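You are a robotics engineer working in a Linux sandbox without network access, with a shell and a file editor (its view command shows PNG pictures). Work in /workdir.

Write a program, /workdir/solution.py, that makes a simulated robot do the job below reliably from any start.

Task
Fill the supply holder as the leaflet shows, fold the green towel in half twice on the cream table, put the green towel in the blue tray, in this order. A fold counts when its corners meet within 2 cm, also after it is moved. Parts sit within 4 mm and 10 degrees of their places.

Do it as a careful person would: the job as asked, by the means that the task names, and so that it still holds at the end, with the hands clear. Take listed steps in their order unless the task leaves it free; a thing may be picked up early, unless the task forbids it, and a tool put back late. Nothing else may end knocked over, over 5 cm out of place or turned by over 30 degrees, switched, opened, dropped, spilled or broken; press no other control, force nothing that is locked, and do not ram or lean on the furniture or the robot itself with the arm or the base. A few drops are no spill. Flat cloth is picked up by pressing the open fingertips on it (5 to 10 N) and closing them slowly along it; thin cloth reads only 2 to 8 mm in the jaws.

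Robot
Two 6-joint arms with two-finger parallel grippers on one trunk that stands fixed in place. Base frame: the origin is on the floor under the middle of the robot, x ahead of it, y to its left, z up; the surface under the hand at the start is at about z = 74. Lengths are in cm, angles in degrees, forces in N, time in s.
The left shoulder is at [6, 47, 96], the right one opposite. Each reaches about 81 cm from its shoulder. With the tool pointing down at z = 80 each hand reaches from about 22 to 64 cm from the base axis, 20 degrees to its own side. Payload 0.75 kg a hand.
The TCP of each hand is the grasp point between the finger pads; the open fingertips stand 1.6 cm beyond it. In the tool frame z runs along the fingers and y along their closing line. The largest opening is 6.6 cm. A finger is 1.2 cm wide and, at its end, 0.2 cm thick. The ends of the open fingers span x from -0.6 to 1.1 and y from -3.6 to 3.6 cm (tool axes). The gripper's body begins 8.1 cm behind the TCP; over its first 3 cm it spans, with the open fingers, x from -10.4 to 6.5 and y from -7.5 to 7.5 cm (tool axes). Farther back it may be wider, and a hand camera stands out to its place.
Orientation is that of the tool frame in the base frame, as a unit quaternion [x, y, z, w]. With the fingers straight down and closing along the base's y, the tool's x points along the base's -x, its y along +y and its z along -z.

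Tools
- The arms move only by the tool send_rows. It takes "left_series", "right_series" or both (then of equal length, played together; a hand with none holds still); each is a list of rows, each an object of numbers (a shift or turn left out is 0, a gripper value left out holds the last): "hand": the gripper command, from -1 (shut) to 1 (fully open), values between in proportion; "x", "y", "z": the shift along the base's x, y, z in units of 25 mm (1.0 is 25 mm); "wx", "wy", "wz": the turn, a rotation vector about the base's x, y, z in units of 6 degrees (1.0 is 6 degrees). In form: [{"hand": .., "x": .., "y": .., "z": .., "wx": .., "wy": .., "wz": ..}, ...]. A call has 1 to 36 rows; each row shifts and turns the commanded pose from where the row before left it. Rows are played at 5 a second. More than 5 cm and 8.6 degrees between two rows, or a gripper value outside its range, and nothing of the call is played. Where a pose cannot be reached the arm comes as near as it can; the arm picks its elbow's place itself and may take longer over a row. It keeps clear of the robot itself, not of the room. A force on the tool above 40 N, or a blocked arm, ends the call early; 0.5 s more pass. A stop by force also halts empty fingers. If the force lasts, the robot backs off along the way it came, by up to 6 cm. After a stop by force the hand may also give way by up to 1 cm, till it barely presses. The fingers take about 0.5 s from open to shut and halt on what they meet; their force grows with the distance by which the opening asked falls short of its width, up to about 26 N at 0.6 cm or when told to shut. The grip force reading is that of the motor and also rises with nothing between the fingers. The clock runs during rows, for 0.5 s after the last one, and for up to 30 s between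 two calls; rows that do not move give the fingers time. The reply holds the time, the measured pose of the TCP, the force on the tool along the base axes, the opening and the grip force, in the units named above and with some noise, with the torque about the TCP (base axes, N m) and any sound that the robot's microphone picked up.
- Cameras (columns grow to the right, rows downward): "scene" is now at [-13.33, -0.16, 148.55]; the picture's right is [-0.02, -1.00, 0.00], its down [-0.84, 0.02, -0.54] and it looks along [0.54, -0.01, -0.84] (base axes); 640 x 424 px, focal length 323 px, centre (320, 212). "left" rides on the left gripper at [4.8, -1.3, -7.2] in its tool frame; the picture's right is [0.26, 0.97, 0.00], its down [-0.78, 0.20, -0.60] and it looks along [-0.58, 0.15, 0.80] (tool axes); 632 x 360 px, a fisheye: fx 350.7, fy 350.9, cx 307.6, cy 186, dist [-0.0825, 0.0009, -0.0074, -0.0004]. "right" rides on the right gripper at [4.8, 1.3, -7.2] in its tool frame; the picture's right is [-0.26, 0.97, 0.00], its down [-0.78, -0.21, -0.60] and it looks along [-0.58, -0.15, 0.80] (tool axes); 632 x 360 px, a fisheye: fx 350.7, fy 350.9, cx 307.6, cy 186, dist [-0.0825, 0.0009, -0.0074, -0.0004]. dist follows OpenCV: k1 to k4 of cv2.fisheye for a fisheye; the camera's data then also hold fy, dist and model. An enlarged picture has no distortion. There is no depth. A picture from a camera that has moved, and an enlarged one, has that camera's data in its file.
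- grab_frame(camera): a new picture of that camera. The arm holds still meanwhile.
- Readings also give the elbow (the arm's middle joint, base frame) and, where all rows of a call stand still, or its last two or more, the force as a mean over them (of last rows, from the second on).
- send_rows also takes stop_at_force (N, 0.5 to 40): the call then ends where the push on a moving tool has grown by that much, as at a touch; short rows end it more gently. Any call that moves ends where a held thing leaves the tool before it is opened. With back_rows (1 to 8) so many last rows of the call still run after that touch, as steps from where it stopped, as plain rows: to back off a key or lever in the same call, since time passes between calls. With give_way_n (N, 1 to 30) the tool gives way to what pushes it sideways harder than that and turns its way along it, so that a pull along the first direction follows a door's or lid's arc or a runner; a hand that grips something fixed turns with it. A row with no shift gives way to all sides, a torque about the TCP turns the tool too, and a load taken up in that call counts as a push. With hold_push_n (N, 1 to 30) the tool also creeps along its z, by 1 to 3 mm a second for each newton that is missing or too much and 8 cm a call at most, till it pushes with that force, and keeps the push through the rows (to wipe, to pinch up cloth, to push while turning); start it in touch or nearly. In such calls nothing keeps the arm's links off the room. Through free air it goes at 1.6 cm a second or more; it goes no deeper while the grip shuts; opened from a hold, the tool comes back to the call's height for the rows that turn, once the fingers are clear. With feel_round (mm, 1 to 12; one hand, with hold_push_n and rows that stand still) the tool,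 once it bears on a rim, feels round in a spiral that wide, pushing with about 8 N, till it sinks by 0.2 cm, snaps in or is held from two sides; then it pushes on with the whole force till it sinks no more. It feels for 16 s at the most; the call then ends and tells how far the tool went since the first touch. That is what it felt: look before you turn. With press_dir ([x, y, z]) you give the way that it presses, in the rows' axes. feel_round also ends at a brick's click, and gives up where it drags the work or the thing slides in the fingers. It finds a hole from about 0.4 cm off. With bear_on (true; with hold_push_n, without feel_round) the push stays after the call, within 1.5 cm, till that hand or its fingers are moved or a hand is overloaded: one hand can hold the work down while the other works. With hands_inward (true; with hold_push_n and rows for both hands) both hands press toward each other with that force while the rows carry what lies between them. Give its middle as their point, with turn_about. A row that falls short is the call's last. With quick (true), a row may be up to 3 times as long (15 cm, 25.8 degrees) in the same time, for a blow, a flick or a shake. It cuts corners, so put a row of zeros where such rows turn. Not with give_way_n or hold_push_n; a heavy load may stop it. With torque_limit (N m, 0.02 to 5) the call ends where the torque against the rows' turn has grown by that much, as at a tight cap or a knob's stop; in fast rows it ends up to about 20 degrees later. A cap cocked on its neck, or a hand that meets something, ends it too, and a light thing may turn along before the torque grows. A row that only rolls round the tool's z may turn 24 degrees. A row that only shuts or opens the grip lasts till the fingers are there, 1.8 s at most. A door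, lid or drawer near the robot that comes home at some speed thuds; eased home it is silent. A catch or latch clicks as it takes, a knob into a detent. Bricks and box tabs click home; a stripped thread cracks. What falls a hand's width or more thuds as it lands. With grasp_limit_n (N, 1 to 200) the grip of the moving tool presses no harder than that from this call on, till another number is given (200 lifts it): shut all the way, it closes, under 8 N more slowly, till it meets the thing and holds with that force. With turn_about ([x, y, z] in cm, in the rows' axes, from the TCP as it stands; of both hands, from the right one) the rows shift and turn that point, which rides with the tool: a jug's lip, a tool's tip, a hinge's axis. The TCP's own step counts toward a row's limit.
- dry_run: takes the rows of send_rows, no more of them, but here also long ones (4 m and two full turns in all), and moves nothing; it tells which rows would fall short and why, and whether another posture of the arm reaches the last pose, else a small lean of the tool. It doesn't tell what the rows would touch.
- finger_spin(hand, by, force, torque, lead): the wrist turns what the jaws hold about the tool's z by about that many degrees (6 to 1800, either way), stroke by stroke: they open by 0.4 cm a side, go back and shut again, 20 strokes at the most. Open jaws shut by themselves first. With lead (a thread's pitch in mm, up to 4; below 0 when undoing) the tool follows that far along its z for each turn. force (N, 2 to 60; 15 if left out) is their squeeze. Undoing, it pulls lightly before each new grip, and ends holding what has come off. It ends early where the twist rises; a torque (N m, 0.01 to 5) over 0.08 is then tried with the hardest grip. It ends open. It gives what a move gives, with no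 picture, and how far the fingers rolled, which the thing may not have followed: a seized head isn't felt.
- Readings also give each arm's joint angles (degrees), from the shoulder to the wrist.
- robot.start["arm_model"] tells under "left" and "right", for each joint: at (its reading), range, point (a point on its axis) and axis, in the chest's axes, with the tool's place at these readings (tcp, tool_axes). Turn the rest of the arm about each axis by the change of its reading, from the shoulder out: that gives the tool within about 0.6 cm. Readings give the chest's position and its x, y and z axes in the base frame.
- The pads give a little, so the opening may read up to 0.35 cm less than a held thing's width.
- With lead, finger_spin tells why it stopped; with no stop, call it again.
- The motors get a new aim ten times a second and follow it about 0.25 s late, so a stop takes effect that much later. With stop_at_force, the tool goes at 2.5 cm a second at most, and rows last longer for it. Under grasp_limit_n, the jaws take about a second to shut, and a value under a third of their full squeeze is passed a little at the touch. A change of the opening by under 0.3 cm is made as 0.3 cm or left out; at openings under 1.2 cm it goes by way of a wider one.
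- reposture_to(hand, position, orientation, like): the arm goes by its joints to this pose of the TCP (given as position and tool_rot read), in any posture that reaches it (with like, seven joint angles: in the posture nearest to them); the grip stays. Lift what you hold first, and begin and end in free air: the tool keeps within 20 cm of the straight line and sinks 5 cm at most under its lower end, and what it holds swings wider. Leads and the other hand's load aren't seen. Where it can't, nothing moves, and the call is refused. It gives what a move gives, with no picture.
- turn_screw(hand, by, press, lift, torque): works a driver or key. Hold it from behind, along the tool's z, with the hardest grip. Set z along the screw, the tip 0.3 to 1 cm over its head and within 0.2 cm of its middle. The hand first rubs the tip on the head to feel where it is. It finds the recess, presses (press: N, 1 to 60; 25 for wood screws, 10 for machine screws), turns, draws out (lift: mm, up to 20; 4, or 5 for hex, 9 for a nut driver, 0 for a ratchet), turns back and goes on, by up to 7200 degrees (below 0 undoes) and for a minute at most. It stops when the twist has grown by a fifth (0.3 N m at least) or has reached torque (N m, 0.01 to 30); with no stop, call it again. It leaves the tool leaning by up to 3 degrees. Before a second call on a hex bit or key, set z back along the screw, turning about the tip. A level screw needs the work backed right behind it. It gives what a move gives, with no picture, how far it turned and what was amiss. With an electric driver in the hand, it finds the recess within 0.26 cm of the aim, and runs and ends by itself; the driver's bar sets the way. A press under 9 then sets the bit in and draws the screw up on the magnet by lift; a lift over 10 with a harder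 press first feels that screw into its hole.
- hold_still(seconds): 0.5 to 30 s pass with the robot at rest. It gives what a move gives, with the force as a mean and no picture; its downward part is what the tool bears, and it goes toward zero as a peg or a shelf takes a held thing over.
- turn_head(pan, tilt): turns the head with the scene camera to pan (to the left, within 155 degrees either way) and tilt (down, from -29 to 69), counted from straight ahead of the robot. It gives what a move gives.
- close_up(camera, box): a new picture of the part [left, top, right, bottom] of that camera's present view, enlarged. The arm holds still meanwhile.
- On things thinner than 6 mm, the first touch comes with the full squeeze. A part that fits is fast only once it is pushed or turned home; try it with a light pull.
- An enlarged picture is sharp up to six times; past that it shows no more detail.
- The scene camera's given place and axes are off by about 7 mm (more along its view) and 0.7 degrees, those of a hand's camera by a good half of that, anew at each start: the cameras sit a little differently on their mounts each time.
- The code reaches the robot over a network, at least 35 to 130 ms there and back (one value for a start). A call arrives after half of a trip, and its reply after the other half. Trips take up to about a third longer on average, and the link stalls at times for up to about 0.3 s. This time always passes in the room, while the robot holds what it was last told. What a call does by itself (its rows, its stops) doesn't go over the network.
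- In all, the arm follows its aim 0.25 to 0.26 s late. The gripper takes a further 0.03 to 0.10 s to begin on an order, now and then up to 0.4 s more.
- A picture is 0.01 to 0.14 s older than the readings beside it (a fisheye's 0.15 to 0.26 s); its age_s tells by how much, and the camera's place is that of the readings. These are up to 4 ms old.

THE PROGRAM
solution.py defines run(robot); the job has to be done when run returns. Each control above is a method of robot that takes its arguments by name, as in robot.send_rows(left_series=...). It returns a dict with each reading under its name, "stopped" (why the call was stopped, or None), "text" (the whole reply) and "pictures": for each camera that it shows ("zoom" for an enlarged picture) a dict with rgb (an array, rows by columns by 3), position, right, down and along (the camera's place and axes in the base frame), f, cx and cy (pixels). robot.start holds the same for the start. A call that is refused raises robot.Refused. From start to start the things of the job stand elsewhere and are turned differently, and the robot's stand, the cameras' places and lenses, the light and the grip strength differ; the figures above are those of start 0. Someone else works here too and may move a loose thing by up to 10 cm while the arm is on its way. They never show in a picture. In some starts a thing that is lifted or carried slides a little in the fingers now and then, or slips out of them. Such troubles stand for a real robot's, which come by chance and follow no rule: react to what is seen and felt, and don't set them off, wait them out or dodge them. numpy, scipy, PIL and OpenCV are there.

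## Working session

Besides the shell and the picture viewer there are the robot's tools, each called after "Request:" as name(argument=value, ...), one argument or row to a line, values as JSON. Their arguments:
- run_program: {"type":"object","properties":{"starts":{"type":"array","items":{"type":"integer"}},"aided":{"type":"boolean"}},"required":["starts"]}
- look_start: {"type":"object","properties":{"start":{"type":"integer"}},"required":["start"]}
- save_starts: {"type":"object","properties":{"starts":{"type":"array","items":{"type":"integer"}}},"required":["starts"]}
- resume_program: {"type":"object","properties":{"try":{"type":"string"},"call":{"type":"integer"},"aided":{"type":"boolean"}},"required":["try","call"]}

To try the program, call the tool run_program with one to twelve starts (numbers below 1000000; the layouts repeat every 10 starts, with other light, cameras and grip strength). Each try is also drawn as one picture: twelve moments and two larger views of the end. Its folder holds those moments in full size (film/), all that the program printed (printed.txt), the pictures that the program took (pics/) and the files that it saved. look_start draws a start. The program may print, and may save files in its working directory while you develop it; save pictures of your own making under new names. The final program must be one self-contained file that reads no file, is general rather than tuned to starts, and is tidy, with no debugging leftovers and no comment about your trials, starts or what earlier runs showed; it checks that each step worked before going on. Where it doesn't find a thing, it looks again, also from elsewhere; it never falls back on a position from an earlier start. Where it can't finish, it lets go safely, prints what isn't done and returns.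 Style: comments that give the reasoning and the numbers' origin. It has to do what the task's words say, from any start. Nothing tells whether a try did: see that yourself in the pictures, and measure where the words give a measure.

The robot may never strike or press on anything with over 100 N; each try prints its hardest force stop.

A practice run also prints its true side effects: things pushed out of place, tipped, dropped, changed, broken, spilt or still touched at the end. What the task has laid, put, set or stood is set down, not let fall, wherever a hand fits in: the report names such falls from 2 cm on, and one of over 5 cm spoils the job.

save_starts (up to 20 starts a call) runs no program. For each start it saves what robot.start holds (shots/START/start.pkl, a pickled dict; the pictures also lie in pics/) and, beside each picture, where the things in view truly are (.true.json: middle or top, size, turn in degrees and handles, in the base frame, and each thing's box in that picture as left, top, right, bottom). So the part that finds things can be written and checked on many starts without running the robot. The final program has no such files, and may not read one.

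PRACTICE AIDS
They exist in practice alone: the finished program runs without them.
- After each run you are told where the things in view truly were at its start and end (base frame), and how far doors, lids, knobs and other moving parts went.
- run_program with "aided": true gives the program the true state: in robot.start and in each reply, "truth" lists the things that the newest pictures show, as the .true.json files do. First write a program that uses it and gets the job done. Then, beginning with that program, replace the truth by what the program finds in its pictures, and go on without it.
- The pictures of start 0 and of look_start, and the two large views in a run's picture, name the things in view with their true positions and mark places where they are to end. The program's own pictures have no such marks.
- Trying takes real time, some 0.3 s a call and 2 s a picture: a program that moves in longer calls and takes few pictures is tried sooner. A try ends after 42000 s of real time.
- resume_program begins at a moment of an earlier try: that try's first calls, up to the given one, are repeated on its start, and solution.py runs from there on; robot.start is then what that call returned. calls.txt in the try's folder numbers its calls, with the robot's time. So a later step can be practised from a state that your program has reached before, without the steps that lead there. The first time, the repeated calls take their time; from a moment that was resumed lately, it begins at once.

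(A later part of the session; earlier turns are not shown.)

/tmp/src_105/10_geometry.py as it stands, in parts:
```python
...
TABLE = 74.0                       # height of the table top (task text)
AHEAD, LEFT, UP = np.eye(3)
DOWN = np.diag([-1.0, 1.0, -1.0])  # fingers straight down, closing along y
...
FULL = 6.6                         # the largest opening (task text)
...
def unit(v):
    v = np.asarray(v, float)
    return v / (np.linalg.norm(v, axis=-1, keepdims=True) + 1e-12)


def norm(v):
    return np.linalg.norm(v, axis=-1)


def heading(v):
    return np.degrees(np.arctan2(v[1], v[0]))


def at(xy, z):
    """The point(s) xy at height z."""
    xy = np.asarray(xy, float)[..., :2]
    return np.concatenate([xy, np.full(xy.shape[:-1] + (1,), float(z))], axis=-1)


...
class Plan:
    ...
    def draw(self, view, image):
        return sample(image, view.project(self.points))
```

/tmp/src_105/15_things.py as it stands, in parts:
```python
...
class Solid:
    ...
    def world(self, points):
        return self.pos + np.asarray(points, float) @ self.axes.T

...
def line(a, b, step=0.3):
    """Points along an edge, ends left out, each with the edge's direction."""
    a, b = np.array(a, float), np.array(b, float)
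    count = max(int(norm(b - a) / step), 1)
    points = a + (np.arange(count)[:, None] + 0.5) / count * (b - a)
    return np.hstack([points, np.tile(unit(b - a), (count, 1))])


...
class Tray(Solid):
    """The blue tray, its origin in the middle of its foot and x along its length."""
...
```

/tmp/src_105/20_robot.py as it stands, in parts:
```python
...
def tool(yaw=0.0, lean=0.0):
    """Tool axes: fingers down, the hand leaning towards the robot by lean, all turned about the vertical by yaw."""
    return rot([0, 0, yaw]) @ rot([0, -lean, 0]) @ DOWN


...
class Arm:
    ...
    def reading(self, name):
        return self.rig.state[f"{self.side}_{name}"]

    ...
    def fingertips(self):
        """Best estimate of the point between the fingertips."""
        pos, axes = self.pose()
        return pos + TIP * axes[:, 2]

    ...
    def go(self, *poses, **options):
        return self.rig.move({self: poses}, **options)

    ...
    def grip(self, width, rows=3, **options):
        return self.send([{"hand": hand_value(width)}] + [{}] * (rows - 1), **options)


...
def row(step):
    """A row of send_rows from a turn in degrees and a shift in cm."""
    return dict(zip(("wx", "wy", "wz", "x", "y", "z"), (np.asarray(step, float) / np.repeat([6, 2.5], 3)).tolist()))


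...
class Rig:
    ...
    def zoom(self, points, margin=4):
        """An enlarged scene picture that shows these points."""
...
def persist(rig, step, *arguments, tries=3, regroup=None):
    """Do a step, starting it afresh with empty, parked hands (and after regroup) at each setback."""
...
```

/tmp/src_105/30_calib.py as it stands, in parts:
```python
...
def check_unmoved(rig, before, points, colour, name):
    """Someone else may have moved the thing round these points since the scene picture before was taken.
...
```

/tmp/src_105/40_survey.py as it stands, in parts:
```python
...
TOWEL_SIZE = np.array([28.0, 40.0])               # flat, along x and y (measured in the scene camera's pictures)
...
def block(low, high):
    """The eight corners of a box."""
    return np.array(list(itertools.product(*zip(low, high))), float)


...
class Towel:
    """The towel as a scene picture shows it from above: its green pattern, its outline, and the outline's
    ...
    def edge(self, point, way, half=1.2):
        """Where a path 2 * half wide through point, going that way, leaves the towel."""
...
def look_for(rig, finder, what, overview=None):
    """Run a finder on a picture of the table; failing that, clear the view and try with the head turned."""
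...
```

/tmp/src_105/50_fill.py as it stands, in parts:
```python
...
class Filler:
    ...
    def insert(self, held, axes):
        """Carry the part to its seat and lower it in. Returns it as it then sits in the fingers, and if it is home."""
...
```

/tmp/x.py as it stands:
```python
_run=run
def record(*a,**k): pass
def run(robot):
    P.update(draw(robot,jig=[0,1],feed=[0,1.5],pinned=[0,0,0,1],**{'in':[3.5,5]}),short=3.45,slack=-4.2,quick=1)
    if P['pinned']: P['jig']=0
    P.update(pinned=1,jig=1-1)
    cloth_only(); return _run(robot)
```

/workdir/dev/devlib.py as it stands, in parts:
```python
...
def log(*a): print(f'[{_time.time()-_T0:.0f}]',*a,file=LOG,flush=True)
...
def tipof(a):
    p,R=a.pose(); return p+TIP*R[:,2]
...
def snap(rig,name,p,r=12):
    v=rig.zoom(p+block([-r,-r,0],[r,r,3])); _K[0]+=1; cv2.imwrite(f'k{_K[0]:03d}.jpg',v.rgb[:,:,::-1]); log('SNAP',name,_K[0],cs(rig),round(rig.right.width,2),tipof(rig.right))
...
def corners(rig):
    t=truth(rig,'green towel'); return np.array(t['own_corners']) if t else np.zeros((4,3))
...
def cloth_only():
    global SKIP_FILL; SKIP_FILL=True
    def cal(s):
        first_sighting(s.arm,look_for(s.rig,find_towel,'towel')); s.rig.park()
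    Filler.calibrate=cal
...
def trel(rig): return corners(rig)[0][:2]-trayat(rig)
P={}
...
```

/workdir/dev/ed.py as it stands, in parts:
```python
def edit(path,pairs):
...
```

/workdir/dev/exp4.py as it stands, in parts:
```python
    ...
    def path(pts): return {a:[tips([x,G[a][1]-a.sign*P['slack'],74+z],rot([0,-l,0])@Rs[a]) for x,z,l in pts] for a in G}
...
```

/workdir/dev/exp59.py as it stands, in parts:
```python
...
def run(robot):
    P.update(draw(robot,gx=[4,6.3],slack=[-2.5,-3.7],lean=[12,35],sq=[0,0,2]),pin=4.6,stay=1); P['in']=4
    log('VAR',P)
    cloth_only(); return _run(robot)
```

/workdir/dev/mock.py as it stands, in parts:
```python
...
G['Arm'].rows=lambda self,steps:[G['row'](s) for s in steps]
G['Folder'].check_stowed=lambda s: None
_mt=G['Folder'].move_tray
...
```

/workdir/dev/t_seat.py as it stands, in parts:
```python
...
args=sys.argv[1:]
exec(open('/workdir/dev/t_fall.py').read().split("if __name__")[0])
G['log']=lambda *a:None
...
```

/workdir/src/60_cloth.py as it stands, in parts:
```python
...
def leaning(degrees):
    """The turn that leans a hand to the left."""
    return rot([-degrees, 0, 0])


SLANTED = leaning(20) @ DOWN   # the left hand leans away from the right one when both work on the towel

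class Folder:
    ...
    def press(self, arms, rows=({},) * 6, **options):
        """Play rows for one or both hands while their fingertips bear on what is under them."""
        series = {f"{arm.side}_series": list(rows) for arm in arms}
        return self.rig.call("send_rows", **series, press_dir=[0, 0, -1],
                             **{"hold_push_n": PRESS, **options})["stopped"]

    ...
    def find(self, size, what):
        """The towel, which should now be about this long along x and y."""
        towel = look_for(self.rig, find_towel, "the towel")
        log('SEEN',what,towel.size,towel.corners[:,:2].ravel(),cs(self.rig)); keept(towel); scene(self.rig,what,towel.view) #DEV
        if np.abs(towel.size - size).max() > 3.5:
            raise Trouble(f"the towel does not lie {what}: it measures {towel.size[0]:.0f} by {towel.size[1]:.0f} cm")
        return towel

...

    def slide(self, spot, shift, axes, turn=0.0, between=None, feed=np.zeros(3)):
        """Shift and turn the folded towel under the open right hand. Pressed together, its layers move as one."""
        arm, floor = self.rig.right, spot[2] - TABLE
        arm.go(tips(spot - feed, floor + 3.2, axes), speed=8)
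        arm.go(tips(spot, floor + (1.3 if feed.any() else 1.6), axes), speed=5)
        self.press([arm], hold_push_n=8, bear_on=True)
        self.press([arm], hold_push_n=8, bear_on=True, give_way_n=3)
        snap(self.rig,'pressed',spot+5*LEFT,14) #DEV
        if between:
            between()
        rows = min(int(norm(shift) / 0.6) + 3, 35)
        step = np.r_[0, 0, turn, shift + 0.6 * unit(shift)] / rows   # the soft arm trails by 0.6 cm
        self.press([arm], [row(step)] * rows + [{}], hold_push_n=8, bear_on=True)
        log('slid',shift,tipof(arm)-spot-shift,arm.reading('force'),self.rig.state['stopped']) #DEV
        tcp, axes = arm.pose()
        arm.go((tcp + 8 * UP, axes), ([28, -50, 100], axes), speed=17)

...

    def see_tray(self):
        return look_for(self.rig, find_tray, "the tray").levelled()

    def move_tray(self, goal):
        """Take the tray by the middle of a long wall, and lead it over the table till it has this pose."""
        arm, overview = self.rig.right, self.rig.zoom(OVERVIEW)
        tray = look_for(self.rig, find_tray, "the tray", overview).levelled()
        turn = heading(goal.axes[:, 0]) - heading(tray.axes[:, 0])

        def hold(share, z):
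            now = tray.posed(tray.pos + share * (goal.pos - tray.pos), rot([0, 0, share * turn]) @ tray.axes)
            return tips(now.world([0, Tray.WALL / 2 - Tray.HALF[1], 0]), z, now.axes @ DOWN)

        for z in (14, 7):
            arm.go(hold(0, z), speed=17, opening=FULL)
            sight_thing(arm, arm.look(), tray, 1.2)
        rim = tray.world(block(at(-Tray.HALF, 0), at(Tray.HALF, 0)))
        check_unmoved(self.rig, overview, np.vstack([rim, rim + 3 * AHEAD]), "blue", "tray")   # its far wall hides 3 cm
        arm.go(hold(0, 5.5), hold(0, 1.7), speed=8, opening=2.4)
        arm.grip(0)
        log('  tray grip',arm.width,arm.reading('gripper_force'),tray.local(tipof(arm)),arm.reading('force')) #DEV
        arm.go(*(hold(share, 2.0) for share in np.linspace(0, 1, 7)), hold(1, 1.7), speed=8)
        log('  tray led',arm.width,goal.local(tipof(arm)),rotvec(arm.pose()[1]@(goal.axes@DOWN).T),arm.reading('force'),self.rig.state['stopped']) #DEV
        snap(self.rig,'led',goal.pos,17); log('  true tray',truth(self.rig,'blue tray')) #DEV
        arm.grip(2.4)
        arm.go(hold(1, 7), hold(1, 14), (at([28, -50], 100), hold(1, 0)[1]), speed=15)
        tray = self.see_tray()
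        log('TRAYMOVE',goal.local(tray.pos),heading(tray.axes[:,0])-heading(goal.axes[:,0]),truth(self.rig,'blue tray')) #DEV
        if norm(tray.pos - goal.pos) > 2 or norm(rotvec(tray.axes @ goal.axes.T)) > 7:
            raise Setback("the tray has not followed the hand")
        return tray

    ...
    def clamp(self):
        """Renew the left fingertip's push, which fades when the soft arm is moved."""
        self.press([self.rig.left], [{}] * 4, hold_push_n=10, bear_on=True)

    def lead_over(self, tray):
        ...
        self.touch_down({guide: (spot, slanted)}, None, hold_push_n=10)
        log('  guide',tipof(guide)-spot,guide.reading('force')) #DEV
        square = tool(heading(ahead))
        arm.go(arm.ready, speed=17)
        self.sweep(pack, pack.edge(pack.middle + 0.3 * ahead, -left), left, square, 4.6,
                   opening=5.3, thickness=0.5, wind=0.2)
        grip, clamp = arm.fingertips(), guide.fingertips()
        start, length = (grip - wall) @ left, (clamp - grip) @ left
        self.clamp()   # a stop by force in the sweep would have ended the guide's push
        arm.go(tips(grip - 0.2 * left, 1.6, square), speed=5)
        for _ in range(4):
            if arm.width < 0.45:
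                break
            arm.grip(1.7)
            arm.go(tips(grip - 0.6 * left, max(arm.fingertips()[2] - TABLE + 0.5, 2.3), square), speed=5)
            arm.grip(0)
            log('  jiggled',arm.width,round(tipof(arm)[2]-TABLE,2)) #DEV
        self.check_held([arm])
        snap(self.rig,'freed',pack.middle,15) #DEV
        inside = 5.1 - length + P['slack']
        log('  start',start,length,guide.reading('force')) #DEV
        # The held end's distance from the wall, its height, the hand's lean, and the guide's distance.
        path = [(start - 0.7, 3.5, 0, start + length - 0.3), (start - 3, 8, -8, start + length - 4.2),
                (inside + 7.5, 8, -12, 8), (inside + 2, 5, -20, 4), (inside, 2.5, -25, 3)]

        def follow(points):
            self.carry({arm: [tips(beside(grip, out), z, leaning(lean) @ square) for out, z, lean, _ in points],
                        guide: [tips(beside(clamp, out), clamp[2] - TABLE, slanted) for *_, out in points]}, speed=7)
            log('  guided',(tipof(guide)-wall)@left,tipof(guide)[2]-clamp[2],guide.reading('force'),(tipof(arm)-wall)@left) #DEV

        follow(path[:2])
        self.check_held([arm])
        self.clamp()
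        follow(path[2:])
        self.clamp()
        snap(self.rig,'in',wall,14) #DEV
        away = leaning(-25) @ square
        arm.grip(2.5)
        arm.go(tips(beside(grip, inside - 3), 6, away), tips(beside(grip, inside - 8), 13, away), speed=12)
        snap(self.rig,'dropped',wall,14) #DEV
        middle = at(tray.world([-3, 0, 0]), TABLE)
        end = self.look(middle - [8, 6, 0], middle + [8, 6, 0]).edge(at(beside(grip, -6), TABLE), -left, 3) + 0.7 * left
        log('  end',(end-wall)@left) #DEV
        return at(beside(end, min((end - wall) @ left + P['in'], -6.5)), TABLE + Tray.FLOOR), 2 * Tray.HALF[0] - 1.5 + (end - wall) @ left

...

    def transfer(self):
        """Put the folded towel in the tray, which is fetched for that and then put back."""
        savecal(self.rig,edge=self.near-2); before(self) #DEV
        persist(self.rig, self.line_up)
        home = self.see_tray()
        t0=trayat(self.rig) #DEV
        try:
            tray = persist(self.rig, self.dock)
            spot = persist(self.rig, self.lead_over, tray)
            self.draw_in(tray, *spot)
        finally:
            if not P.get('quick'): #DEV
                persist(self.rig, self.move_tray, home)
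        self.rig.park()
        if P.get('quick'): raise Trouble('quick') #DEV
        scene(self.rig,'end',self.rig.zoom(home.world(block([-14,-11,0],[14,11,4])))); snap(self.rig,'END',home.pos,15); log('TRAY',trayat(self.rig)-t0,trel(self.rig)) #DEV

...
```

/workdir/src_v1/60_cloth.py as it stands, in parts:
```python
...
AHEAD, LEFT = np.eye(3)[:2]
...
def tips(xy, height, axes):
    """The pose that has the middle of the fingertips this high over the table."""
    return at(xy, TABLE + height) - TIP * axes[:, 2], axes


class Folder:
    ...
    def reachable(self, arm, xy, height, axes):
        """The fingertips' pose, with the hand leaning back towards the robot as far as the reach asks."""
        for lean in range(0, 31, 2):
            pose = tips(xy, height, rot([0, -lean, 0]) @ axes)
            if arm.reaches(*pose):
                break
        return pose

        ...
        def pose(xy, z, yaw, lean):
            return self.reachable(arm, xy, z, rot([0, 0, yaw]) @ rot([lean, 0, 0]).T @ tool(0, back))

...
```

View /tmp/m.jpg

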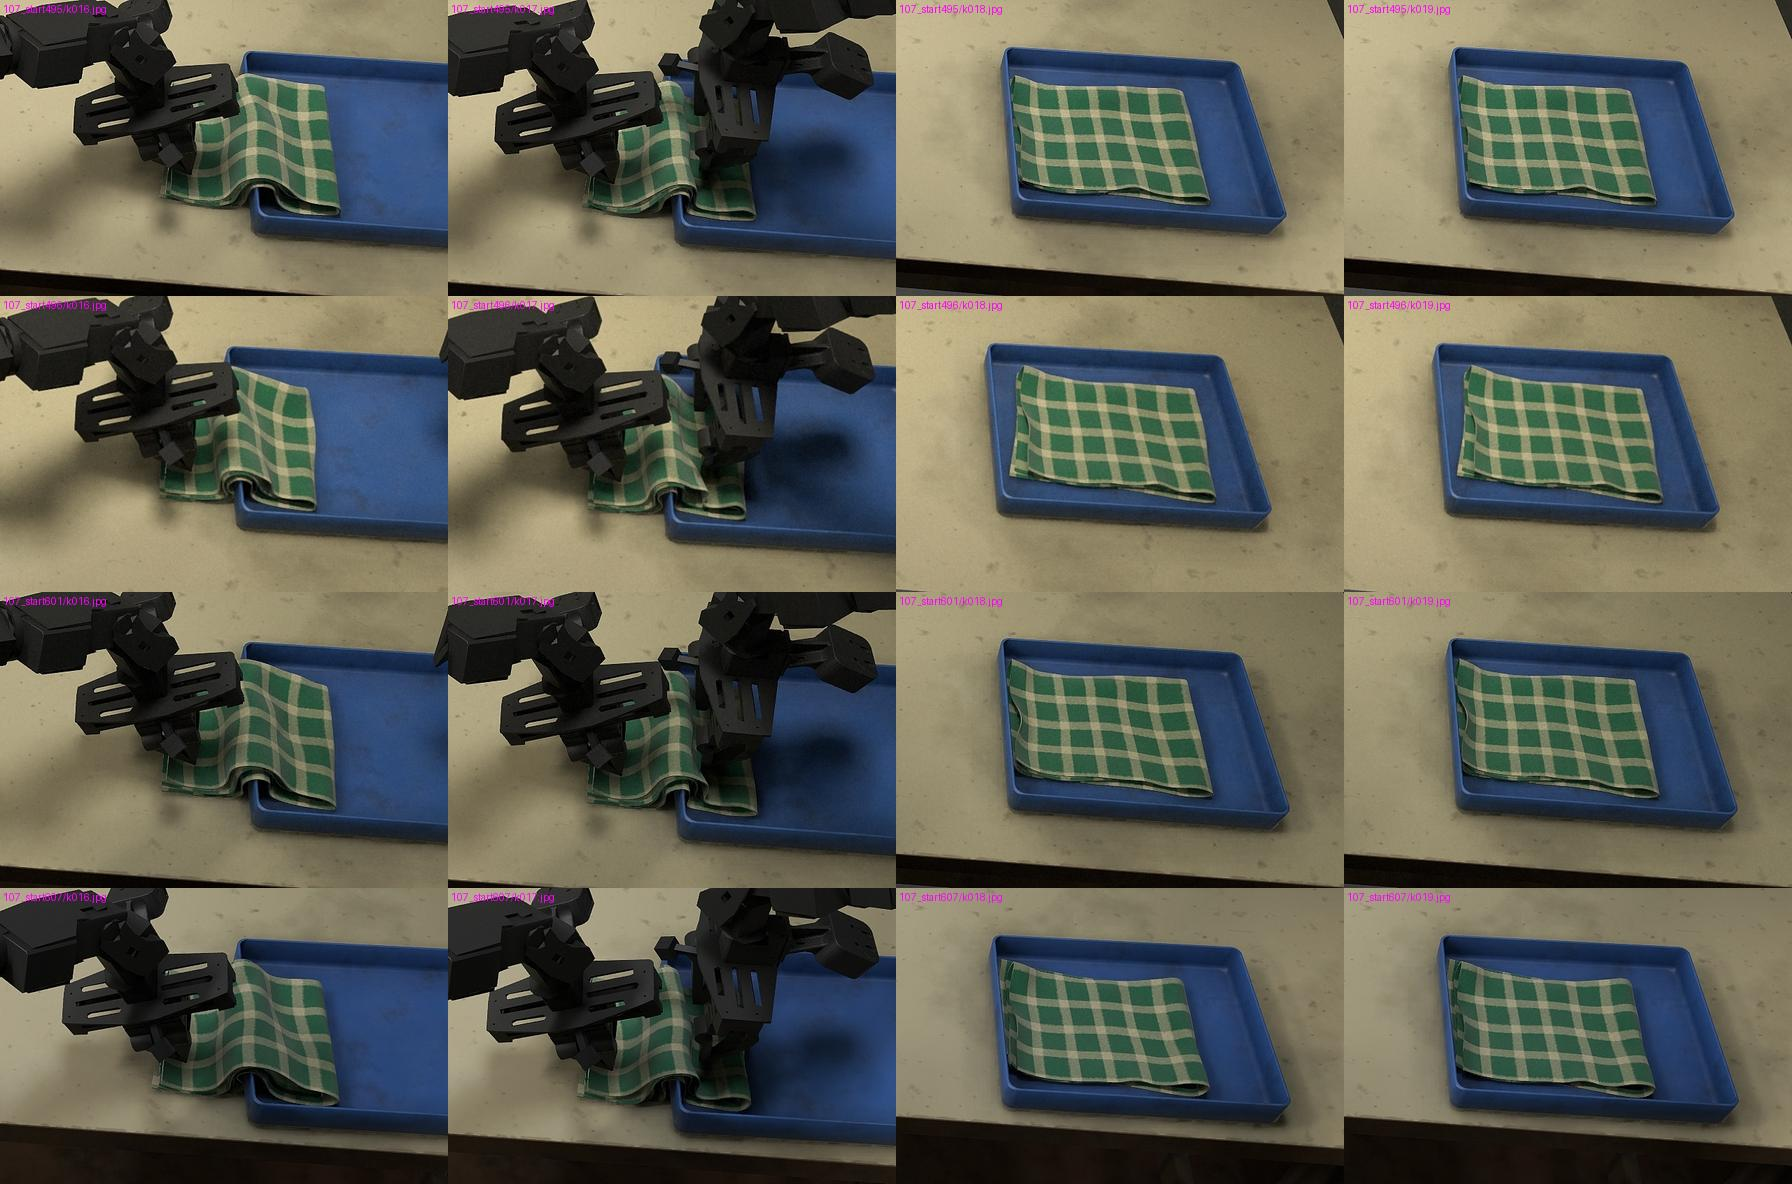

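```bash
cd /workdir && for s in 495 601 607 496 497 493; do echo $s; grep "VAR\|  end \|SNAP in\|SNAP pressed\|slid\|SNAP drawn\|guided\|true tray\|TRAYMOVE" runs/107_start$s/log.txt | tail -8 | cut -c1-200 | sed 's/\[\[.*\]\]//'; done
```

```text
495
[438] TRAYMOVE [0.06 0.42 0.  ] 0.421968520655426 {'name': 'blue tray', 'centre': [40.5, -26.9, 75.7], 'size': [20.0, 26.0, 3.5], 'yaw': 179.0, 'tilt': 0, 'foot_top_z': [74.0, 77.5]}
[512]   guided 17.36324055599921 0.04910837877766028 [-1.7, 5.0, 10.9] 6.568103158369933
[528]   guided 2.5368516478482146 0.3231906512090035 [-2.4, 4.5, 8.6] -9.99682344604407
[534] SNAP in 15 [33.7, -8.6, 74.6]+ max 1.2 top 80.6 0.4 [ 41.35 -23.4   77.67]
[549]   end -11.699760574254045
[589] SNAP pressed 17 [33.7, -8.5, 74.5]+ max 1.3 top 78.5 6.6 [ 42.16 -20.17  75.06]
[644] slid [ -0.09 -12.8   -0.  ] [0.71 0.78 0.64] [2.5, 4.5, 10.3] None
[650] SNAP drawn 18 [34.0, -17.4, 75.9]+ max 1.1 top 76.6 6.57 [ 27.57 -50.87  97.91]
601
[439] TRAYMOVE [-0.01  0.13  0.  ] 0.6354802094997183 {'name': 'blue tray', 'centre': [40.6, -25.4, 75.7], 'size': [20.0, 26.0, 3.5], 'yaw': 179.0, 'tilt': 0, 'foot_top_z': [74.0, 77.5]}
[538]   guided 17.120089708186338 0.012216117471695043 [-2.2, 4.6, 11.3] 6.599835785967645
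[559]   guided 2.3415409097898974 0.12838087580333024 [-1.6, 2.7, 7.8] -9.455254254545812
[568] SNAP in 15 [33.7, -7.3, 74.3]+ max 1.7 top 80.5 0.32 [ 40.99 -22.59  77.69]
[581]   end -11.322059629148937
[619] SNAP pressed 17 [33.8, -7.3, 74.2]+ max 1.8 top 78.7 6.58 [ 41.47 -19.57  74.98]
[666] slid [ -0.09 -13.18  -0.  ] [0.56 0.97 0.55] [3.8, 5.4, 10.4] None
[672] SNAP drawn 18 [34.7, -15.8, 76.4]+ max 2.1 top 76.6 6.58 [ 27.67 -51.    98.08]
607
[425] TRAYMOVE [-0.63  0.52  0.  ] 0.5771724467460331 {'name': 'blue tray', 'centre': [46.9, -25.3, 75.7], 'size': [20.0, 26.0, 3.5], 'yaw': -180.0, 'tilt': 0, 'foot_top_z': [74.0, 77.5]}
[539]   guided 17.111998145940387 0.02341239088639213 [-3.2, 5.1, 11.8] 5.884012965795078
[561]   guided 2.85703620906901 0.23937478506783805 [3.8, -3.3, 7.7] -9.97866622096532
[570] SNAP in 15 [39.8, -6.5, 74.4]+ max 1.2 top 81.3 0.34 [ 47.39 -22.94  77.85]
[586]   end -11.299492621280823
[631] SNAP pressed 17 [39.8, -6.5, 74.4]+ max 1.3 top 78.5 6.58 [ 48.06 -19.24  75.17]
[677] slid [  0.13 -13.2   -0.  ] [0.42 1.11 0.66] [4.1, 4.3, 9.6] None
[682] SNAP drawn 18 [41.0, -15.3, 77.2]+ max 2.2 top 77.2 6.56 [ 28.15 -51.15  98.41]
496
[443] TRAYMOVE [0.06 0.24 0.  ] 0.14704230581480715 {'name': 'blue tray', 'centre': [40.9, -27.4, 75.7], 'size': [20.0, 26.0, 3.5], 'yaw': -179.0, 'tilt': 0, 'foot_top_z': [74.0, 77.5]}
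[550]   guided 17.34761253593788 0.0127650040505074 [-2.2, 6.0, 9.6] 6.101117869496857
[574]   guided 2.8185464459677543 0.04770335779595314 [-4.1, 8.3, 9.6] -10.35083897532437
[581] SNAP in 15 [33.3, -9.1, 74.3]+ max 1.3 top 79.4 0.31 [ 42.1  -23.95  77.49]
[596]   end -9.687091458937164
[637] SNAP pressed 17 [33.3, -9.1, 74.3]+ max 1.3 top 78.7 6.59 [ 42.49 -20.01  74.95]
[689] slid [  0.29 -14.81  -0.  ] [0.66 0.72 0.61] [2.3, 4.3, 10.5] None
[695] SNAP drawn 18 [35.0, -17.8, 74.7]+ max 2.1 top 76.8 6.59 [ 27.59 -50.97  98.06]
497
[426] TRAYMOVE [-0.17  0.52  0.  ] 0.2647059427531815 {'name': 'blue tray', 'centre': [45.9, -26.6, 75.7], 'size': [20.0, 26.0, 3.5], 'yaw': 178.0, 'tilt': 0, 'foot_top_z': [74.0, 77.5]}
[504]   guided 17.189978161283427 0.022155875499464628 [-2.1, 4.0, 9.3] 5.9793504849290935
[532]   guided 2.64012559149988 0.2290055397368178 [4.4, -8.7, 7.7] -10.661864732435534
[539] SNAP in 15 [39.1, -8.3, 74.4]+ max 1.5 top 79.4 0.31 [ 46.52 -24.17  76.61]
[560]   end -12.781268799177305
[598] SNAP pressed 17 [39.1, -8.3, 74.4]+ max 1.5 top 78.7 6.6 [ 47.26 -23.04  74.98]
[637] slid [ -0.4  -11.71  -0.  ] [0.59 0.85 0.62] [3.1, 3.2, 9.2] None
[642] SNAP drawn 18 [39.2, -16.7, 76.4]+ max 1.9 top 76.9 6.6 [ 27.92 -51.31  98.28]
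493
[436] TRAYMOVE [-0.12  0.58  0.  ] -0.10368957563015613 {'name': 'blue tray', 'centre': [40.1, -25.4, 75.7], 'size': [20.0, 26.0, 3.5], 'yaw': 179.0, 'tilt': 0, 'foot_top_z': [74.0, 77.5]}
[517]   guided 17.543828823053744 0.06087430322752141 [-2.5, 5.6, 7.4] 6.604253316375224
[535]   guided 2.7016201660650583 0.2465436498739706 [-1.7, 5.3, 9.3] -9.924599100771955
[546] SNAP in 15 [33.3, -7.1, 74.6]+ max 1.5 top 81.3 0.31 [ 40.92 -23.06  77.74]
[559]   end -11.426672194817993
[600] SNAP pressed 17 [33.3, -7.1, 74.6]+ max 1.5 top 78.7 6.6 [ 41.52 -20.43  75.06]
[654] slid [ -0.31 -13.07  -0.  ] [0.57 0.45 0.7 ] [2.5, 4.5, 10.5] None
[661] SNAP drawn 18 [34.9, -15.5, 76.2]+ max 2.1 top 77.4 6.6 [ 27.76 -50.85  98.  ]
```

```bash
cd /workdir; sed -n '/^class Towel/,/^def find_table_edge/p' src/40_survey.py | head -120; grep -n "^def \|^class " src/15_things.py src/40_survey.py src/30_calib.py; sed -n '/^def find_tray/,/^def /p' src/40_survey.py; sed -n '/^class Tray/,/^class /p' src/15_things.py | head -50;  sed -n '/^def look_for/,/^def /p;/^def check_unmoved/,/^def /p' src/40_survey.py
```

```text
class Towel:
    """The towel as a scene picture shows it from above: its green pattern, its outline, and the outline's
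    corners (near left, near right, far right, far left)."""

    def __init__(self, view, rough):
        self.view, self.plan = view, Plan(rough.min(0) - 12, rough.max(0) + 12, 0.1, TABLE + 0.1)
        self.pattern = self.plan.draw(view, greenness(view.rgb))
        patches = blobs(self.pattern > 0.05, close=10, least=10 / self.plan.cell ** 2)
        if not patches:
            raise Setback("the towel is not where it should be")
        checks = filled(patches[0], self.plan.shape)
        # Its pale stripes reach up to 0.7 cm beyond the green checks, and are a tenth greener than the table.
        top = blur(self.plan.draw(view, view.rgb), 0.8) + 2
        tint = np.log(top[..., 1] / top[..., 0])
        bare = self.plan.draw(view, colour_map(view, "cream")) * (1 - cv2.dilate(checks, disc(9)))
        tint -= blur(tint * bare, 20) / (blur(bare, 20) + 1e-6)
        cloth = checks | (tint > 0.06) & (top.min(2) > 30) & cv2.dilate(checks, disc(7))
        self.outline = self.plan.place(blobs(cv2.morphologyEx(cloth, cv2.MORPH_OPEN, disc(1)), close=10)[0])
        self.middle = (self.outline.min(0) + self.outline.max(0)) / 2
        angle = cv2.minAreaRect(self.outline[:, :2].astype(np.float32))[2]
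        self.axes = rot([0, 0, (angle + 45) % 90 - 45])
        ways = np.array([[-1, 1, 0], [-1, -1, 0], [1, -1, 0], [1, 1, 0]]) @ self.axes.T
        self.corners = self.outline[np.argmax(self.outline @ ways.T, axis=0)]
        self.size = np.ptp(np.percentile(self.outline @ self.axes, [8, 92], axis=0), axis=0)[:2]

    def edge(self, point, way, half=1.2):
        """Where a path 2 * half wide through point, going that way, leaves the towel."""
        offsets = self.outline - at(point, self.plan.z)
        along = offsets[np.abs(offsets @ np.cross(UP, way)) < half] @ way
        if not len(along):
            raise Setback("the towel lies out of shape")
        return at(point, TABLE) + way * along.max()


def find_towel(rig, overview):
    plan = Plan(*WORK_AREA, 0.3, TABLE)
    for contour in blobs(plan.draw(overview, colour_map(overview, "green")) > 0.4, close=4, least=60 / 0.09)[:1]:
        rough = plan.place(contour)
        return Towel(rig.zoom(block(rough.min(0) - [3, 3, 0], rough.max(0) + [3, 3, 2])), rough)
    return None


def look_for(rig, finder, what, overview=None):
    """Run a finder on a picture of the table; failing that, clear the view and try with the head turned."""
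    found = finder(rig, overview or rig.zoom(OVERVIEW))
    for head in HEAD_VIEWS if found is None else ():
        rig.park()
        rig.aim_head(*head)
        found = finder(rig, rig.zoom(OVERVIEW))
        if found is not None:
            if head != HEAD_VIEWS[0]:
                rig.aim_head(*HEAD_VIEWS[0])
            break
    if found is None:
        raise Trouble(f"cannot find {what}")
    return found


def level_scene(rig, holder, tray, eye):
    """Correct the scene camera, along its view and about the forward axis, so that both things stand on the table."""
    places = np.array([holder.world([Holder.DEPTH / 2, 0, 0]), tray.pos])
    along = unit(SCENE_PIVOT - eye)
    slopes = np.c_[np.radians(places[:, 1] - SCENE_PIVOT[1]), [along[2]] * 2]
    roll, shift = np.linalg.solve(slopes.T @ slopes + np.diag([0.1, 0.02]), slopes.T @ (TABLE - places[:, 2]))
    rig.scene_error = np.r_[roll, 0, 0, shift * along]
    return [thing.moved(rig.scene_error, SCENE_PIVOT).levelled() for thing in (holder, tray)]


def locate(view, part, feet, others=(), mask=None, lift=0.0):
    """The part standing at the best of these places, or None. lift is how far its height may be off."""
    part = part.posed(part.pos, np.eye(3))
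    foot, score = best_foot(view, part, feet, mask)
    if score < 0.55:
        return None
    part = part.posed(foot, np.eye(3))
    pixels = view.focal[0] / norm(foot - view.pos)   # per cm
    reaches = [max(k * pixels, 2) for k in (0.4, 0.25, 0.15, 0.08, 0.05)]
    change, share = align(view, part, [0, 0, 0, 0.5, 0.5, lift], reaches, others=others, mask=mask)
    return part.moved(change, foot) if share > 0.35 else None


# How a fallen part may come to rest: on either end, on its side, or leaning on something.
ATTITUDES = [np.eye(3), rot([180, 0, 0])] + [rot([0, 0, yaw]) @ rot([0, tilt, 0]) for tilt, step in
                                             ((30, 45), (60, 30), (90, 15), (120, 30)) for yaw in range(0, 360, step)]


def locate_fallen(view, part, middles, others=(), mask=None, depth=0.2, least=0.25, attitudes=ATTITUDES):
    """The part in one of these attitudes or near it, with its middle at the best of these places, or None.

    depth is how far its height may be off. A true fit's merit is about 0.6, that of the room's clutter under
    0.2; least is the merit that is asked for.
    """
    view, pixels = in_shade(view), view.focal[0] / norm(middles.mean(0) - view.pos)   # per cm
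    shade = colour_map(view, part.colour) * (1 if mask is None else 1 - mask)
    spots = sample(cv2.dilate(blur(shade, pixels) - blur(shade, 3 * pixels), disc(1.7 * pixels)), view.project(middles))
    middles = middles[spots >= 0.3 * spots.max()]   # near a patch of its colour that is about its size
    guesses, fits = [], []
    for axes in attitudes:
        turned = part.posed(-part.waist * axes[:, 2], axes)
        rims = middles[:, None] + np.vstack([turned.rims(), turned.pos])
        gaps = [rims[..., 2].min(1) - TABLE] + [other.distance(rims).min(1) for other in others]
        possible = (gaps[0] > -0.8) & (np.min(gaps, axis=0) < 0.9)   # neither sunk in the table nor afloat
        if part.is_spool:   # its ends are alike, so the one in view counts as its top
            possible &= (view.pos - middles) @ axes[:, 2] > 0
        if possible.any():
            feet = turned.pos + middles[possible]
            feet = feet[np.argsort(outline_scores(view, turned, feet, mask))[-3:], None] + cube(0.3, 3)
            scores = outline_scores(view, turned, feet.reshape(-1, 3), mask)
            guesses.append((scores.max(), part.posed(feet.reshape(-1, 3)[scores.argmax()], axes)))
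    reaches = [max(k * pixels, 2) for k in (0.4, 0.25, 0.15, 0.1, 0.05, 0.05)]
    for _, guess in sorted(guesses, key=lambda guess: -guess[0])[:15]:
        change, share = align(view, guess, [10, 10, 10, 0.5, 0.5, depth], reaches, guess.middle,
                              others=others, mask=mask)
        fit = guess.moved(change, guess.middle)
        # Standing and lying are likelier than leaning.
        odds = np.interp(fit.tilt, [5, 20, 70, 85, 95, 110, 165, 175], [1.25, 0.75, 0.75, 1, 1, 0.75, 0.75, 1])
        fits.append((odds * share * outline_scores(view, fit, fit.pos[None], mask)[0], fit))
    merit, fit = max(fits, key=lambda fit: fit[0], default=(0, None))
    log('  fallen',part.name,len(middles),[round(g,2) for g in sorted(g[0] for g in guesses)[::-1][:3]],[(round(f[0],2),f[1].axes[:,2].round(1).tolist()) for f in sorted(fits,key=lambda f:-f[0])[:3]],fit and fit.middle) #DEV
    return fit if merit > least else None
src/15_things.py:4:class Solid:
src/15_things.py:38:class TableTop(Solid):
src/15_things.py:43:def box_gap(points, low, high):
src/15_things.py:47:def line(a, b, step=0.3):
src/15_things.py:55:def ring(centre, radius, step=0.25):
src/15_things.py:61:def flanks(foot, lower, upper, eye):
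src/15_things.py:73:class Part(Solid):
src/15_things.py:125:def spool(colour):
src/15_things.py:140:class Holder(Solid):
src/15_things.py:171:class Tray(Solid):
src/15_things.py:198:def table_colour(view):
src/15_things.py:214:def colour_map(view, name):
src/15_things.py:227:def in_shade(view):
src/15_things.py:235:def part_scores(view, part, feet, mask=None):
src/15_things.py:262:def outline_scores(view, part, feet, mask=None):
src/15_things.py:278:def best_foot(view, part, feet, mask=None):
src/15_things.py:286:def edge_offsets(image, uv, normals, reach):
src/15_things.py:299:def seen_edges(view, thing, others=(), mask=None):
src/15_things.py:314:def align(view, thing, spread, reaches, pivot=None, start=None, others=(), mask=None):
src/15_things.py:342:def rough_shift(view, thing, span, others=(), mask=None):
src/15_things.py:352:def blobs(mask, close=0, least=1):
src/15_things.py:359:def filled(contour, shape):
src/40_survey.py:10:class Leaflet(Solid):
src/40_survey.py:23:def block(low, high):
src/40_survey.py:28:def rectangles(view, colour, z, size):
src/40_survey.py:40:def fit_in_scene(view, thing):
src/40_survey.py:54:def find_holder(rig, overview):
src/40_survey.py:67:def find_tray(rig, overview):
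src/40_survey.py:78:def find_table_edge(rig, overview):
src/40_survey.py:86:def read_panel(view, contour):
src/40_survey.py:115:def find_leaflet(rig, overview):
src/40_survey.py:135:class Towel:
src/40_survey.py:169:def find_towel(rig, overview):
src/40_survey.py:177:def look_for(rig, finder, what, overview=None):
src/40_survey.py:193:def level_scene(rig, holder, tray, eye):
src/40_survey.py:203:def locate(view, part, feet, others=(), mask=None, lift=0.0):
src/40_survey.py:221:def locate_fallen(view, part, middles, others=(), mask=None, depth=0.2, least=0.25, attitudes=ATTITUDES):
src/40_survey.py:257:def cube(half, count):
src/40_survey.py:262:def area(middle, half, z, cell=0.5):
src/30_calib.py:4:def greenness(rgb):
src/30_calib.py:10:def finger_mask(arm, view, margin=9):
src/30_calib.py:21:def find_mount(arm, views):
src/30_calib.py:45:def match_towel(view, mask, plan, pattern, span):
src/30_calib.py:83:def sight_towel(arm, towel):
src/30_calib.py:94:def first_sighting(arm, towel):
src/30_calib.py:109:def sight_thing(arm, view, thing, span, others=()):
src/30_calib.py:122:def check_unmoved(rig, before, points, colour, name):
def find_tray(rig, overview):
    for middle, _ in rectangles(overview, "blue", TABLE + 2, 2 * Tray.HALF + 1)[:2]:
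        view = rig.zoom(middle + block([-19, -17, 0], [19, 17, 4]))
        for middle, axes in rectangles(view, "blue", TABLE + 2, 2 * Tray.HALF + 1)[:1]:
            axes = rot([0, 0, (heading(axes[:, 0]) + 135) % 180 - 135])   # its x ahead or to the right
            tray, share = fit_in_scene(view, Tray(middle, axes))
            if share > 0.4:
                return tray
    return None


def find_table_edge(rig, overview):
class Tray(Solid):
    """The blue tray, its origin in the middle of its foot and x along its length."""

    HALF, HEIGHT, WALL, FLOOR = np.array([13.0, 10.0]), 3.5, 0.3, 0.4

    def gap(self, points):
        hollow = box_gap(points, at(self.WALL - self.HALF, self.FLOOR), at(self.HALF - self.WALL, 99))
        return np.maximum(box_gap(points, at(-self.HALF, 0), at(self.HALF, self.HEIGHT)), -hollow)

    def edges(self, eye):
        corners = self.HALF * [[1, 1], [1, -1], [-1, -1], [-1, 1], [1, 1]]
        return np.vstack([line(at(a, z), at(b, z), 0.5)
                          for a, b in zip(corners, corners[1:]) for z in (0, self.HEIGHT)])


# ---------------------------------------------------------------- seeing

# Hue (degrees), saturation and brightness (table = 1) of each colour, once the picture is balanced on the table.
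COLOURS = {"red": ((-25, 10), (0.42, 2), (0.2, 9)), "orange": ((15, 34), (0.6, 2), (0.3, 9)),
           "yellow": ((38, 68), (0.56, 2), (0.4, 9)), "green": ((100, 170), (0.3, 2), (0.12, 9)),
           "blue": ((198, 238), (0.33, 2), (0.15, 9)), "wood": ((17, 38), (0.4, 0.7), (0.25, 1.0)),
           "black": ((-99, 999), (-1, 0.5), (-1, 0.42)), "white": ((-99, 999), (-1, 0.19), (0.6, 9)),
           "grey": ((-99, 999), (-1, 0.17), (0.35, 9)), "cream": ((28, 62), (0.15, 0.37), (0.55, 1.5)),
           "shaded white": ((-99, 999), (-1, 0.38), (0.36, 9)), "shaded black": ((-99, 999), (-1, 2), (-1, 0.2))}
CREAM, PAPER = np.array([1.0, 0.93, 0.75]), np.array([1.1, 1.05, 0.96])   # table and leaflet in the same light


def table_colour(view):
    """Exposure and colour cast differ between pictures; the bare table is the commonest bright, pale tint."""
    uv = np.dstack(np.meshgrid(np.arange(0, view.size[0], 4), np.arange(0, view.size[1], 4)))
    rgb = blur(view.rgb, 1.5)[::4, ::4] + 1
    hue, saturation, value = cv2.cvtColor(rgb, cv2.COLOR_RGB2HSV).transpose(2, 0, 1)
    pale = (saturation < 0.46) & (value > 40) & (view.rays(uv)[..., 2] < -0.6)   # flatter rays meet the wall
    if pale.sum() < 60:
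        return 160 * CREAM
    # Yellowish tints are preferred to the leaflet's white, but a cold cast turns the table white, too.
    weights = np.where((hue > 25) & (hue < 100) & (saturation > 0.09), 1, 0.3) * rgb[..., 1] ** 2
    rgb, tints = rgb[pale], np.log(rgb[pale][:, ::2] / rgb[pale][:, 1:2])
    alike = norm(tints[::len(tints) // 200 + 1, None] - tints) < 0.07
    rgb = rgb[alike[np.argmax(alike @ weights[pale])]]
    return np.median(rgb[rgb[:, 1] >= np.percentile(rgb[:, 1], 30)], axis=0)


def colour_map(view, name):
    """For each pixel, from 0 to 1, how well it has that colour."""
    if name not in view.maps:
        if "hsv" not in view.maps:
            balanced = blur(view.rgb, 0.7) * (CREAM / view.maps.get("table", table_colour(view)))
            view.maps["hsv"] = cv2.cvtColor(balanced.astype(np.float32), cv2.COLOR_RGB2HSV)
            view.maps["hsv"][..., 0] = (view.maps["hsv"][..., 0] + 60) % 360 - 60
def look_for(rig, finder, what, overview=None):
    """Run a finder on a picture of the table; failing that, clear the view and try with the head turned."""
    found = finder(rig, overview or rig.zoom(OVERVIEW))
    for head in HEAD_VIEWS if found is None else ():
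        rig.park()
        rig.aim_head(*head)
        found = finder(rig, rig.zoom(OVERVIEW))
        if found is not None:
            if head != HEAD_VIEWS[0]:
                rig.aim_head(*HEAD_VIEWS[0])
            break
    if found is None:
        raise Trouble(f"cannot find {what}")
    return found


def level_scene(rig, holder, tray, eye):
```

```bash
cd /workdir && cp -r src /tmp/src_107 && cat > /tmp/e.py <<'EOF'
import sys; sys.path.insert(0,'/workdir/dev')
from ed import edit
edit('/workdir/src/60_cloth.py',[
(("    def slide(self, spot","    def see_tray(self):"),'''    def set_on(self, spot, axes, slant=np.zeros(3)):
        """Press the open right hand on the folded towel, coming down with this shift over the last 2 cm."""
        arm, floor = self.rig.right, spot[2] - TABLE
        arm.go(tips(spot - slant, floor + 7, axes), speed=17, opening=FULL)
        arm.go(tips(spot - slant, floor + 3.2, axes), speed=8)
        arm.go(tips(spot, floor + 1.3, axes), speed=5)
        self.press([arm], hold_push_n=8, bear_on=True)
        self.press([arm], hold_push_n=8, bear_on=True, give_way_n=3)
        snap(self.rig,'pressed',spot+5*LEFT,14) #DEV

    def slide(self, shift, turn=0.0):
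        """Shift and turn the towel under that hand, and take the hand away. Pressed together, the layers move as one."""
        arm, rows = self.rig.right, min(int(norm(shift) / 0.6) + 3, 35)
        p0=tipof(arm) #DEV
        step = np.r_[0, 0, turn, shift + 0.6 * unit(shift)] / rows   # the soft arm trails by 0.6 cm
        self.press([arm], [row(step)] * rows + [{}], hold_push_n=8, bear_on=True)
        log('slid',shift,tipof(arm)-p0-shift,arm.reading('force'),self.rig.state['stopped']) #DEV
        tcp, axes = arm.pose()
        arm.go((tcp + 8 * UP, axes), (ASIDE, axes), speed=17)

    def line_up(self):
        """Slide the folded towel square in front of the robot, where the left hand can go all the way with it."""
        arm, pack = self.rig.right, self.find(TOWEL_SIZE / 2, "folded twice")
        spot = at(pack.middle, TABLE)
        goal = at([min(spot[0], self.near + 8), 1.5], TABLE)
        axes = arm.reachable(np.maximum(spot, goal), 0, tool(heading(pack.axes[:, 0])))[1]
        arm.go(arm.ready, tips(spot, 7, axes), speed=17, opening=FULL)
        check_unmoved(self.rig, pack.view, pack.outline, "green", "towel")
        self.set_on(spot, axes)
        self.slide(goal - spot, -heading(pack.axes[:, 0]))

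'''),
("(at([28, -50], 100), hold(1, 0)[1])","(ASIDE, hold(1, 0)[1])"),
("SLANTED = leaning(20)","ASIDE = np.array([28.0, -50.0, 100.0])   # where the right hand hides neither towel nor tray from the scene camera\nSLANTED = leaning(20)"),
("""        self.clamp()   # a stop by force in the sweep would have ended the guide's push
""","""        self.clamp()   # a stop by force in the sweep would have ended the guide's push
        inside = 0.3 - length
"""),
("""                break
            arm.grip(1.7)
""","""                break
            inside = -0.5 - length
            arm.grip(1.7)
"""),
("        inside = 5.1 - length + P['slack']\n",""),
("(inside, 2.5, -25, 3)]","(inside, 1.7, -25, 3)]"),
(("        middle = at(tray.world([-3, 0, 0]), TABLE)","    def transfer(self):"),'''
    def ends(self, tray):
        """How far the towel's two ends lie from the tray's left end, along its middle line."""
        box = tray.world(block([-12, -8, 0], [12, 8, 3]))
        pack, along = Towel(self.rig.zoom(box), box), tray.axes[:, 0]
        # On blue, the outline is drawn 0.7 cm too wide.
        return [tray.local(pack.edge(tray.pos, way * along, 3))[0] - 0.7 * way + Tray.HALF[0] for way in (-1, 1)]

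    def draw_in(self, tray):
        """Press on what lies on the tray's floor and draw the rest after it."""
        guide, arm = self.arms
        axes, along = tray.axes @ DOWN, tray.axes[:, 0]

        def on_floor(x):
            return tray.world([x - Tray.HALF[0], 0, Tray.FLOOR])

        end = self.ends(tray)[1]
        log('  end',-end) #DEV
        spot = on_floor(max(end - P['in'], 6.5))
        arm.go(tips(spot + 4 * along, 12, axes), speed=17, opening=FULL)
        self.set_on(spot, axes, -P['feed'] * along)
        point, slanted = guide.fingertips(), guide.pose()[1]
        guide.go(tips(point + LEFT, 5, slanted), tips(point + 10 * LEFT, 14, slanted), guide.ready, speed=17)
        self.slide((27.3 - end) * along)
        snap(self.rig,'drawn',tray.pos,15) #DEV

        def pat():
            pack = look_for(self.rig, find_towel, "the towel")
            point = at(pack.corners[0] + 1.5 * tray.axes[:, 1] + 2.3 * along, TABLE + Tray.FLOOR)
            local = tray.local(point); log('  patpoint',local,tray.local(corners(self.rig)[2])) #DEV
            if np.all(np.abs(tray.local(point)[:2]) < Tray.HALF - 2.3):   # never pat down on a wall
                self.pat(point, arm.reachable(point, 1, axes)[1], -1.5 * along)
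            arm.go((ASIDE, axes), speed=17)

        tray = self.see_tray()
        gap, end = self.ends(tray)
        log('  ENDS',gap,end,13-trel(self.rig)[1]) #DEV
        pat()
        snap(self.rig,'patted',tray.pos,15) #DEV
        gap, end = self.ends(tray)
        shift = gap - Tray.WALL + P['over']
        if P['sq'] == 'slide':
            self.set_on(on_floor(end - 6), axes)
            self.slide(-shift * along)
        else:
            behind = on_floor(min(end + 0.9, 24.2))
            arm.go(tips(behind, 9, DOWN), speed=17, opening=0)
            arm.go(tips(behind, 4, DOWN), tips(behind, 0.8, DOWN), speed=5)
            log('  behind',tray.local(tipof(arm)),arm.reading('force')) #DEV
            arm.go(tips(on_floor(end + 0.3 - shift), 0.9, DOWN), speed=3)
            log('  pushed',tray.local(tipof(arm))-tray.local(on_floor(end + 0.3 - shift)),arm.reading('force')) #DEV
            snap(self.rig,'pushed',tray.pos,15) #DEV
            arm.go(tips(on_floor(end + 1.3 - shift), 1.5, DOWN), tips(on_floor(end + 1.3 - shift), 9, DOWN), (ASIDE, axes), speed=12)
        snap(self.rig,'squared',tray.pos,15); log('  GAP',13-trel(self.rig)[1]) #DEV
        tray = self.see_tray()
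        pat()
        snap(self.rig,'END',tray.pos,15) #DEV

'''),
("""            spot = persist(self.rig, self.lead_over, tray)
            self.draw_in(tray, *spot)
""","""            persist(self.rig, self.lead_over, tray)
            self.draw_in(tray)
"""),
])
EOF
python3 /tmp/e.py
cat > dev/exp60.py <<'EOF'
_run=run
def record(*a,**k): pass
def run(robot):
    P.update(draw(robot,feed=[1.5,2.5],sq=['slide','push'],over=[0.7,1.4],**{'in':[3.5,4.5]}),short=3.45,quick=1)
    log('VAR',P)
    cloth_only(); return _run(robot)
EOF
sed -i "s/^G\['Folder'\].check_stowed=lambda s: None/G['Folder'].check_stowed=lambda s: None\nG['Folder'].ends=lambda s,t:[3.,12.]/" dev/mock.py
for q in slide push; do sed "s/    log('VAR',P)/    P.update(sq='$q')/" dev/exp60.py > /tmp/x.py; ./build.sh /tmp/x.py; python3 dev/mock.py 2>&1 | tail -2; done; ./build.sh dev/exp60.py;  python3 dev/lint.py; sed -n '/def lead_over/,/def ends/p' src/60_cloth.py | tail -42
```

```text
Stopped: quick. Not done: put it in the tray.
mock ok, calls 178
Stopped: quick. Not done: put it in the tray.
mock ok, calls 175
undefined {'CAL'}
unused ['st', 'fold_err', 'tpart', 'loadcal', 'saveview', 'after', 'rel']
self? set()
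        log('  guide',tipof(guide)-spot,guide.reading('force')) #DEV
        square = tool(heading(ahead))
        arm.go(arm.ready, speed=17)
        self.sweep(pack, pack.edge(pack.middle + 0.3 * ahead, -left), left, square, 4.6,
                   opening=5.3, thickness=0.5, wind=0.2)
        grip, clamp = arm.fingertips(), guide.fingertips()
        start, length = (grip - wall) @ left, (clamp - grip) @ left
        self.clamp()   # a stop by force in the sweep would have ended the guide's push
        inside = 0.3 - length
        arm.go(tips(grip - 0.2 * left, 1.6, square), speed=5)
        for _ in range(4):
            if arm.width < 0.45:
                break
            inside = -0.5 - length
            arm.grip(1.7)
            arm.go(tips(grip - 0.6 * left, max(arm.fingertips()[2] - TABLE + 0.5, 2.3), square), speed=5)
            arm.grip(0)
            log('  jiggled',arm.width,round(tipof(arm)[2]-TABLE,2)) #DEV
        self.check_held([arm])
        snap(self.rig,'freed',pack.middle,15) #DEV
        log('  start',start,length,guide.reading('force')) #DEV
        # The held end's distance from the wall, its height, the hand's lean, and the guide's distance.
        path = [(start - 0.7, 3.5, 0, start + length - 0.3), (start - 3, 8, -8, start + length - 4.2),
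                (inside + 7.5, 8, -12, 8), (inside + 2, 5, -20, 4), (inside, 1.7, -25, 3)]

        def follow(points):
            self.carry({arm: [tips(beside(grip, out), z, leaning(lean) @ square) for out, z, lean, _ in points],
                        guide: [tips(beside(clamp, out), clamp[2] - TABLE, slanted) for *_, out in points]}, speed=7)
            log('  guided',(tipof(guide)-wall)@left,tipof(guide)[2]-clamp[2],guide.reading('force'),(tipof(arm)-wall)@left) #DEV

        follow(path[:2])
        self.check_held([arm])
        self.clamp()
        follow(path[2:])
        self.clamp()
        snap(self.rig,'in',wall,14) #DEV
        away = leaning(-25) @ square
        arm.grip(2.5)
        arm.go(tips(beside(grip, inside - 3), 6, away), tips(beside(grip, inside - 8), 13, away), speed=12)
        snap(self.rig,'dropped',wall,14) #DEV

    def ends(self, tray):
```

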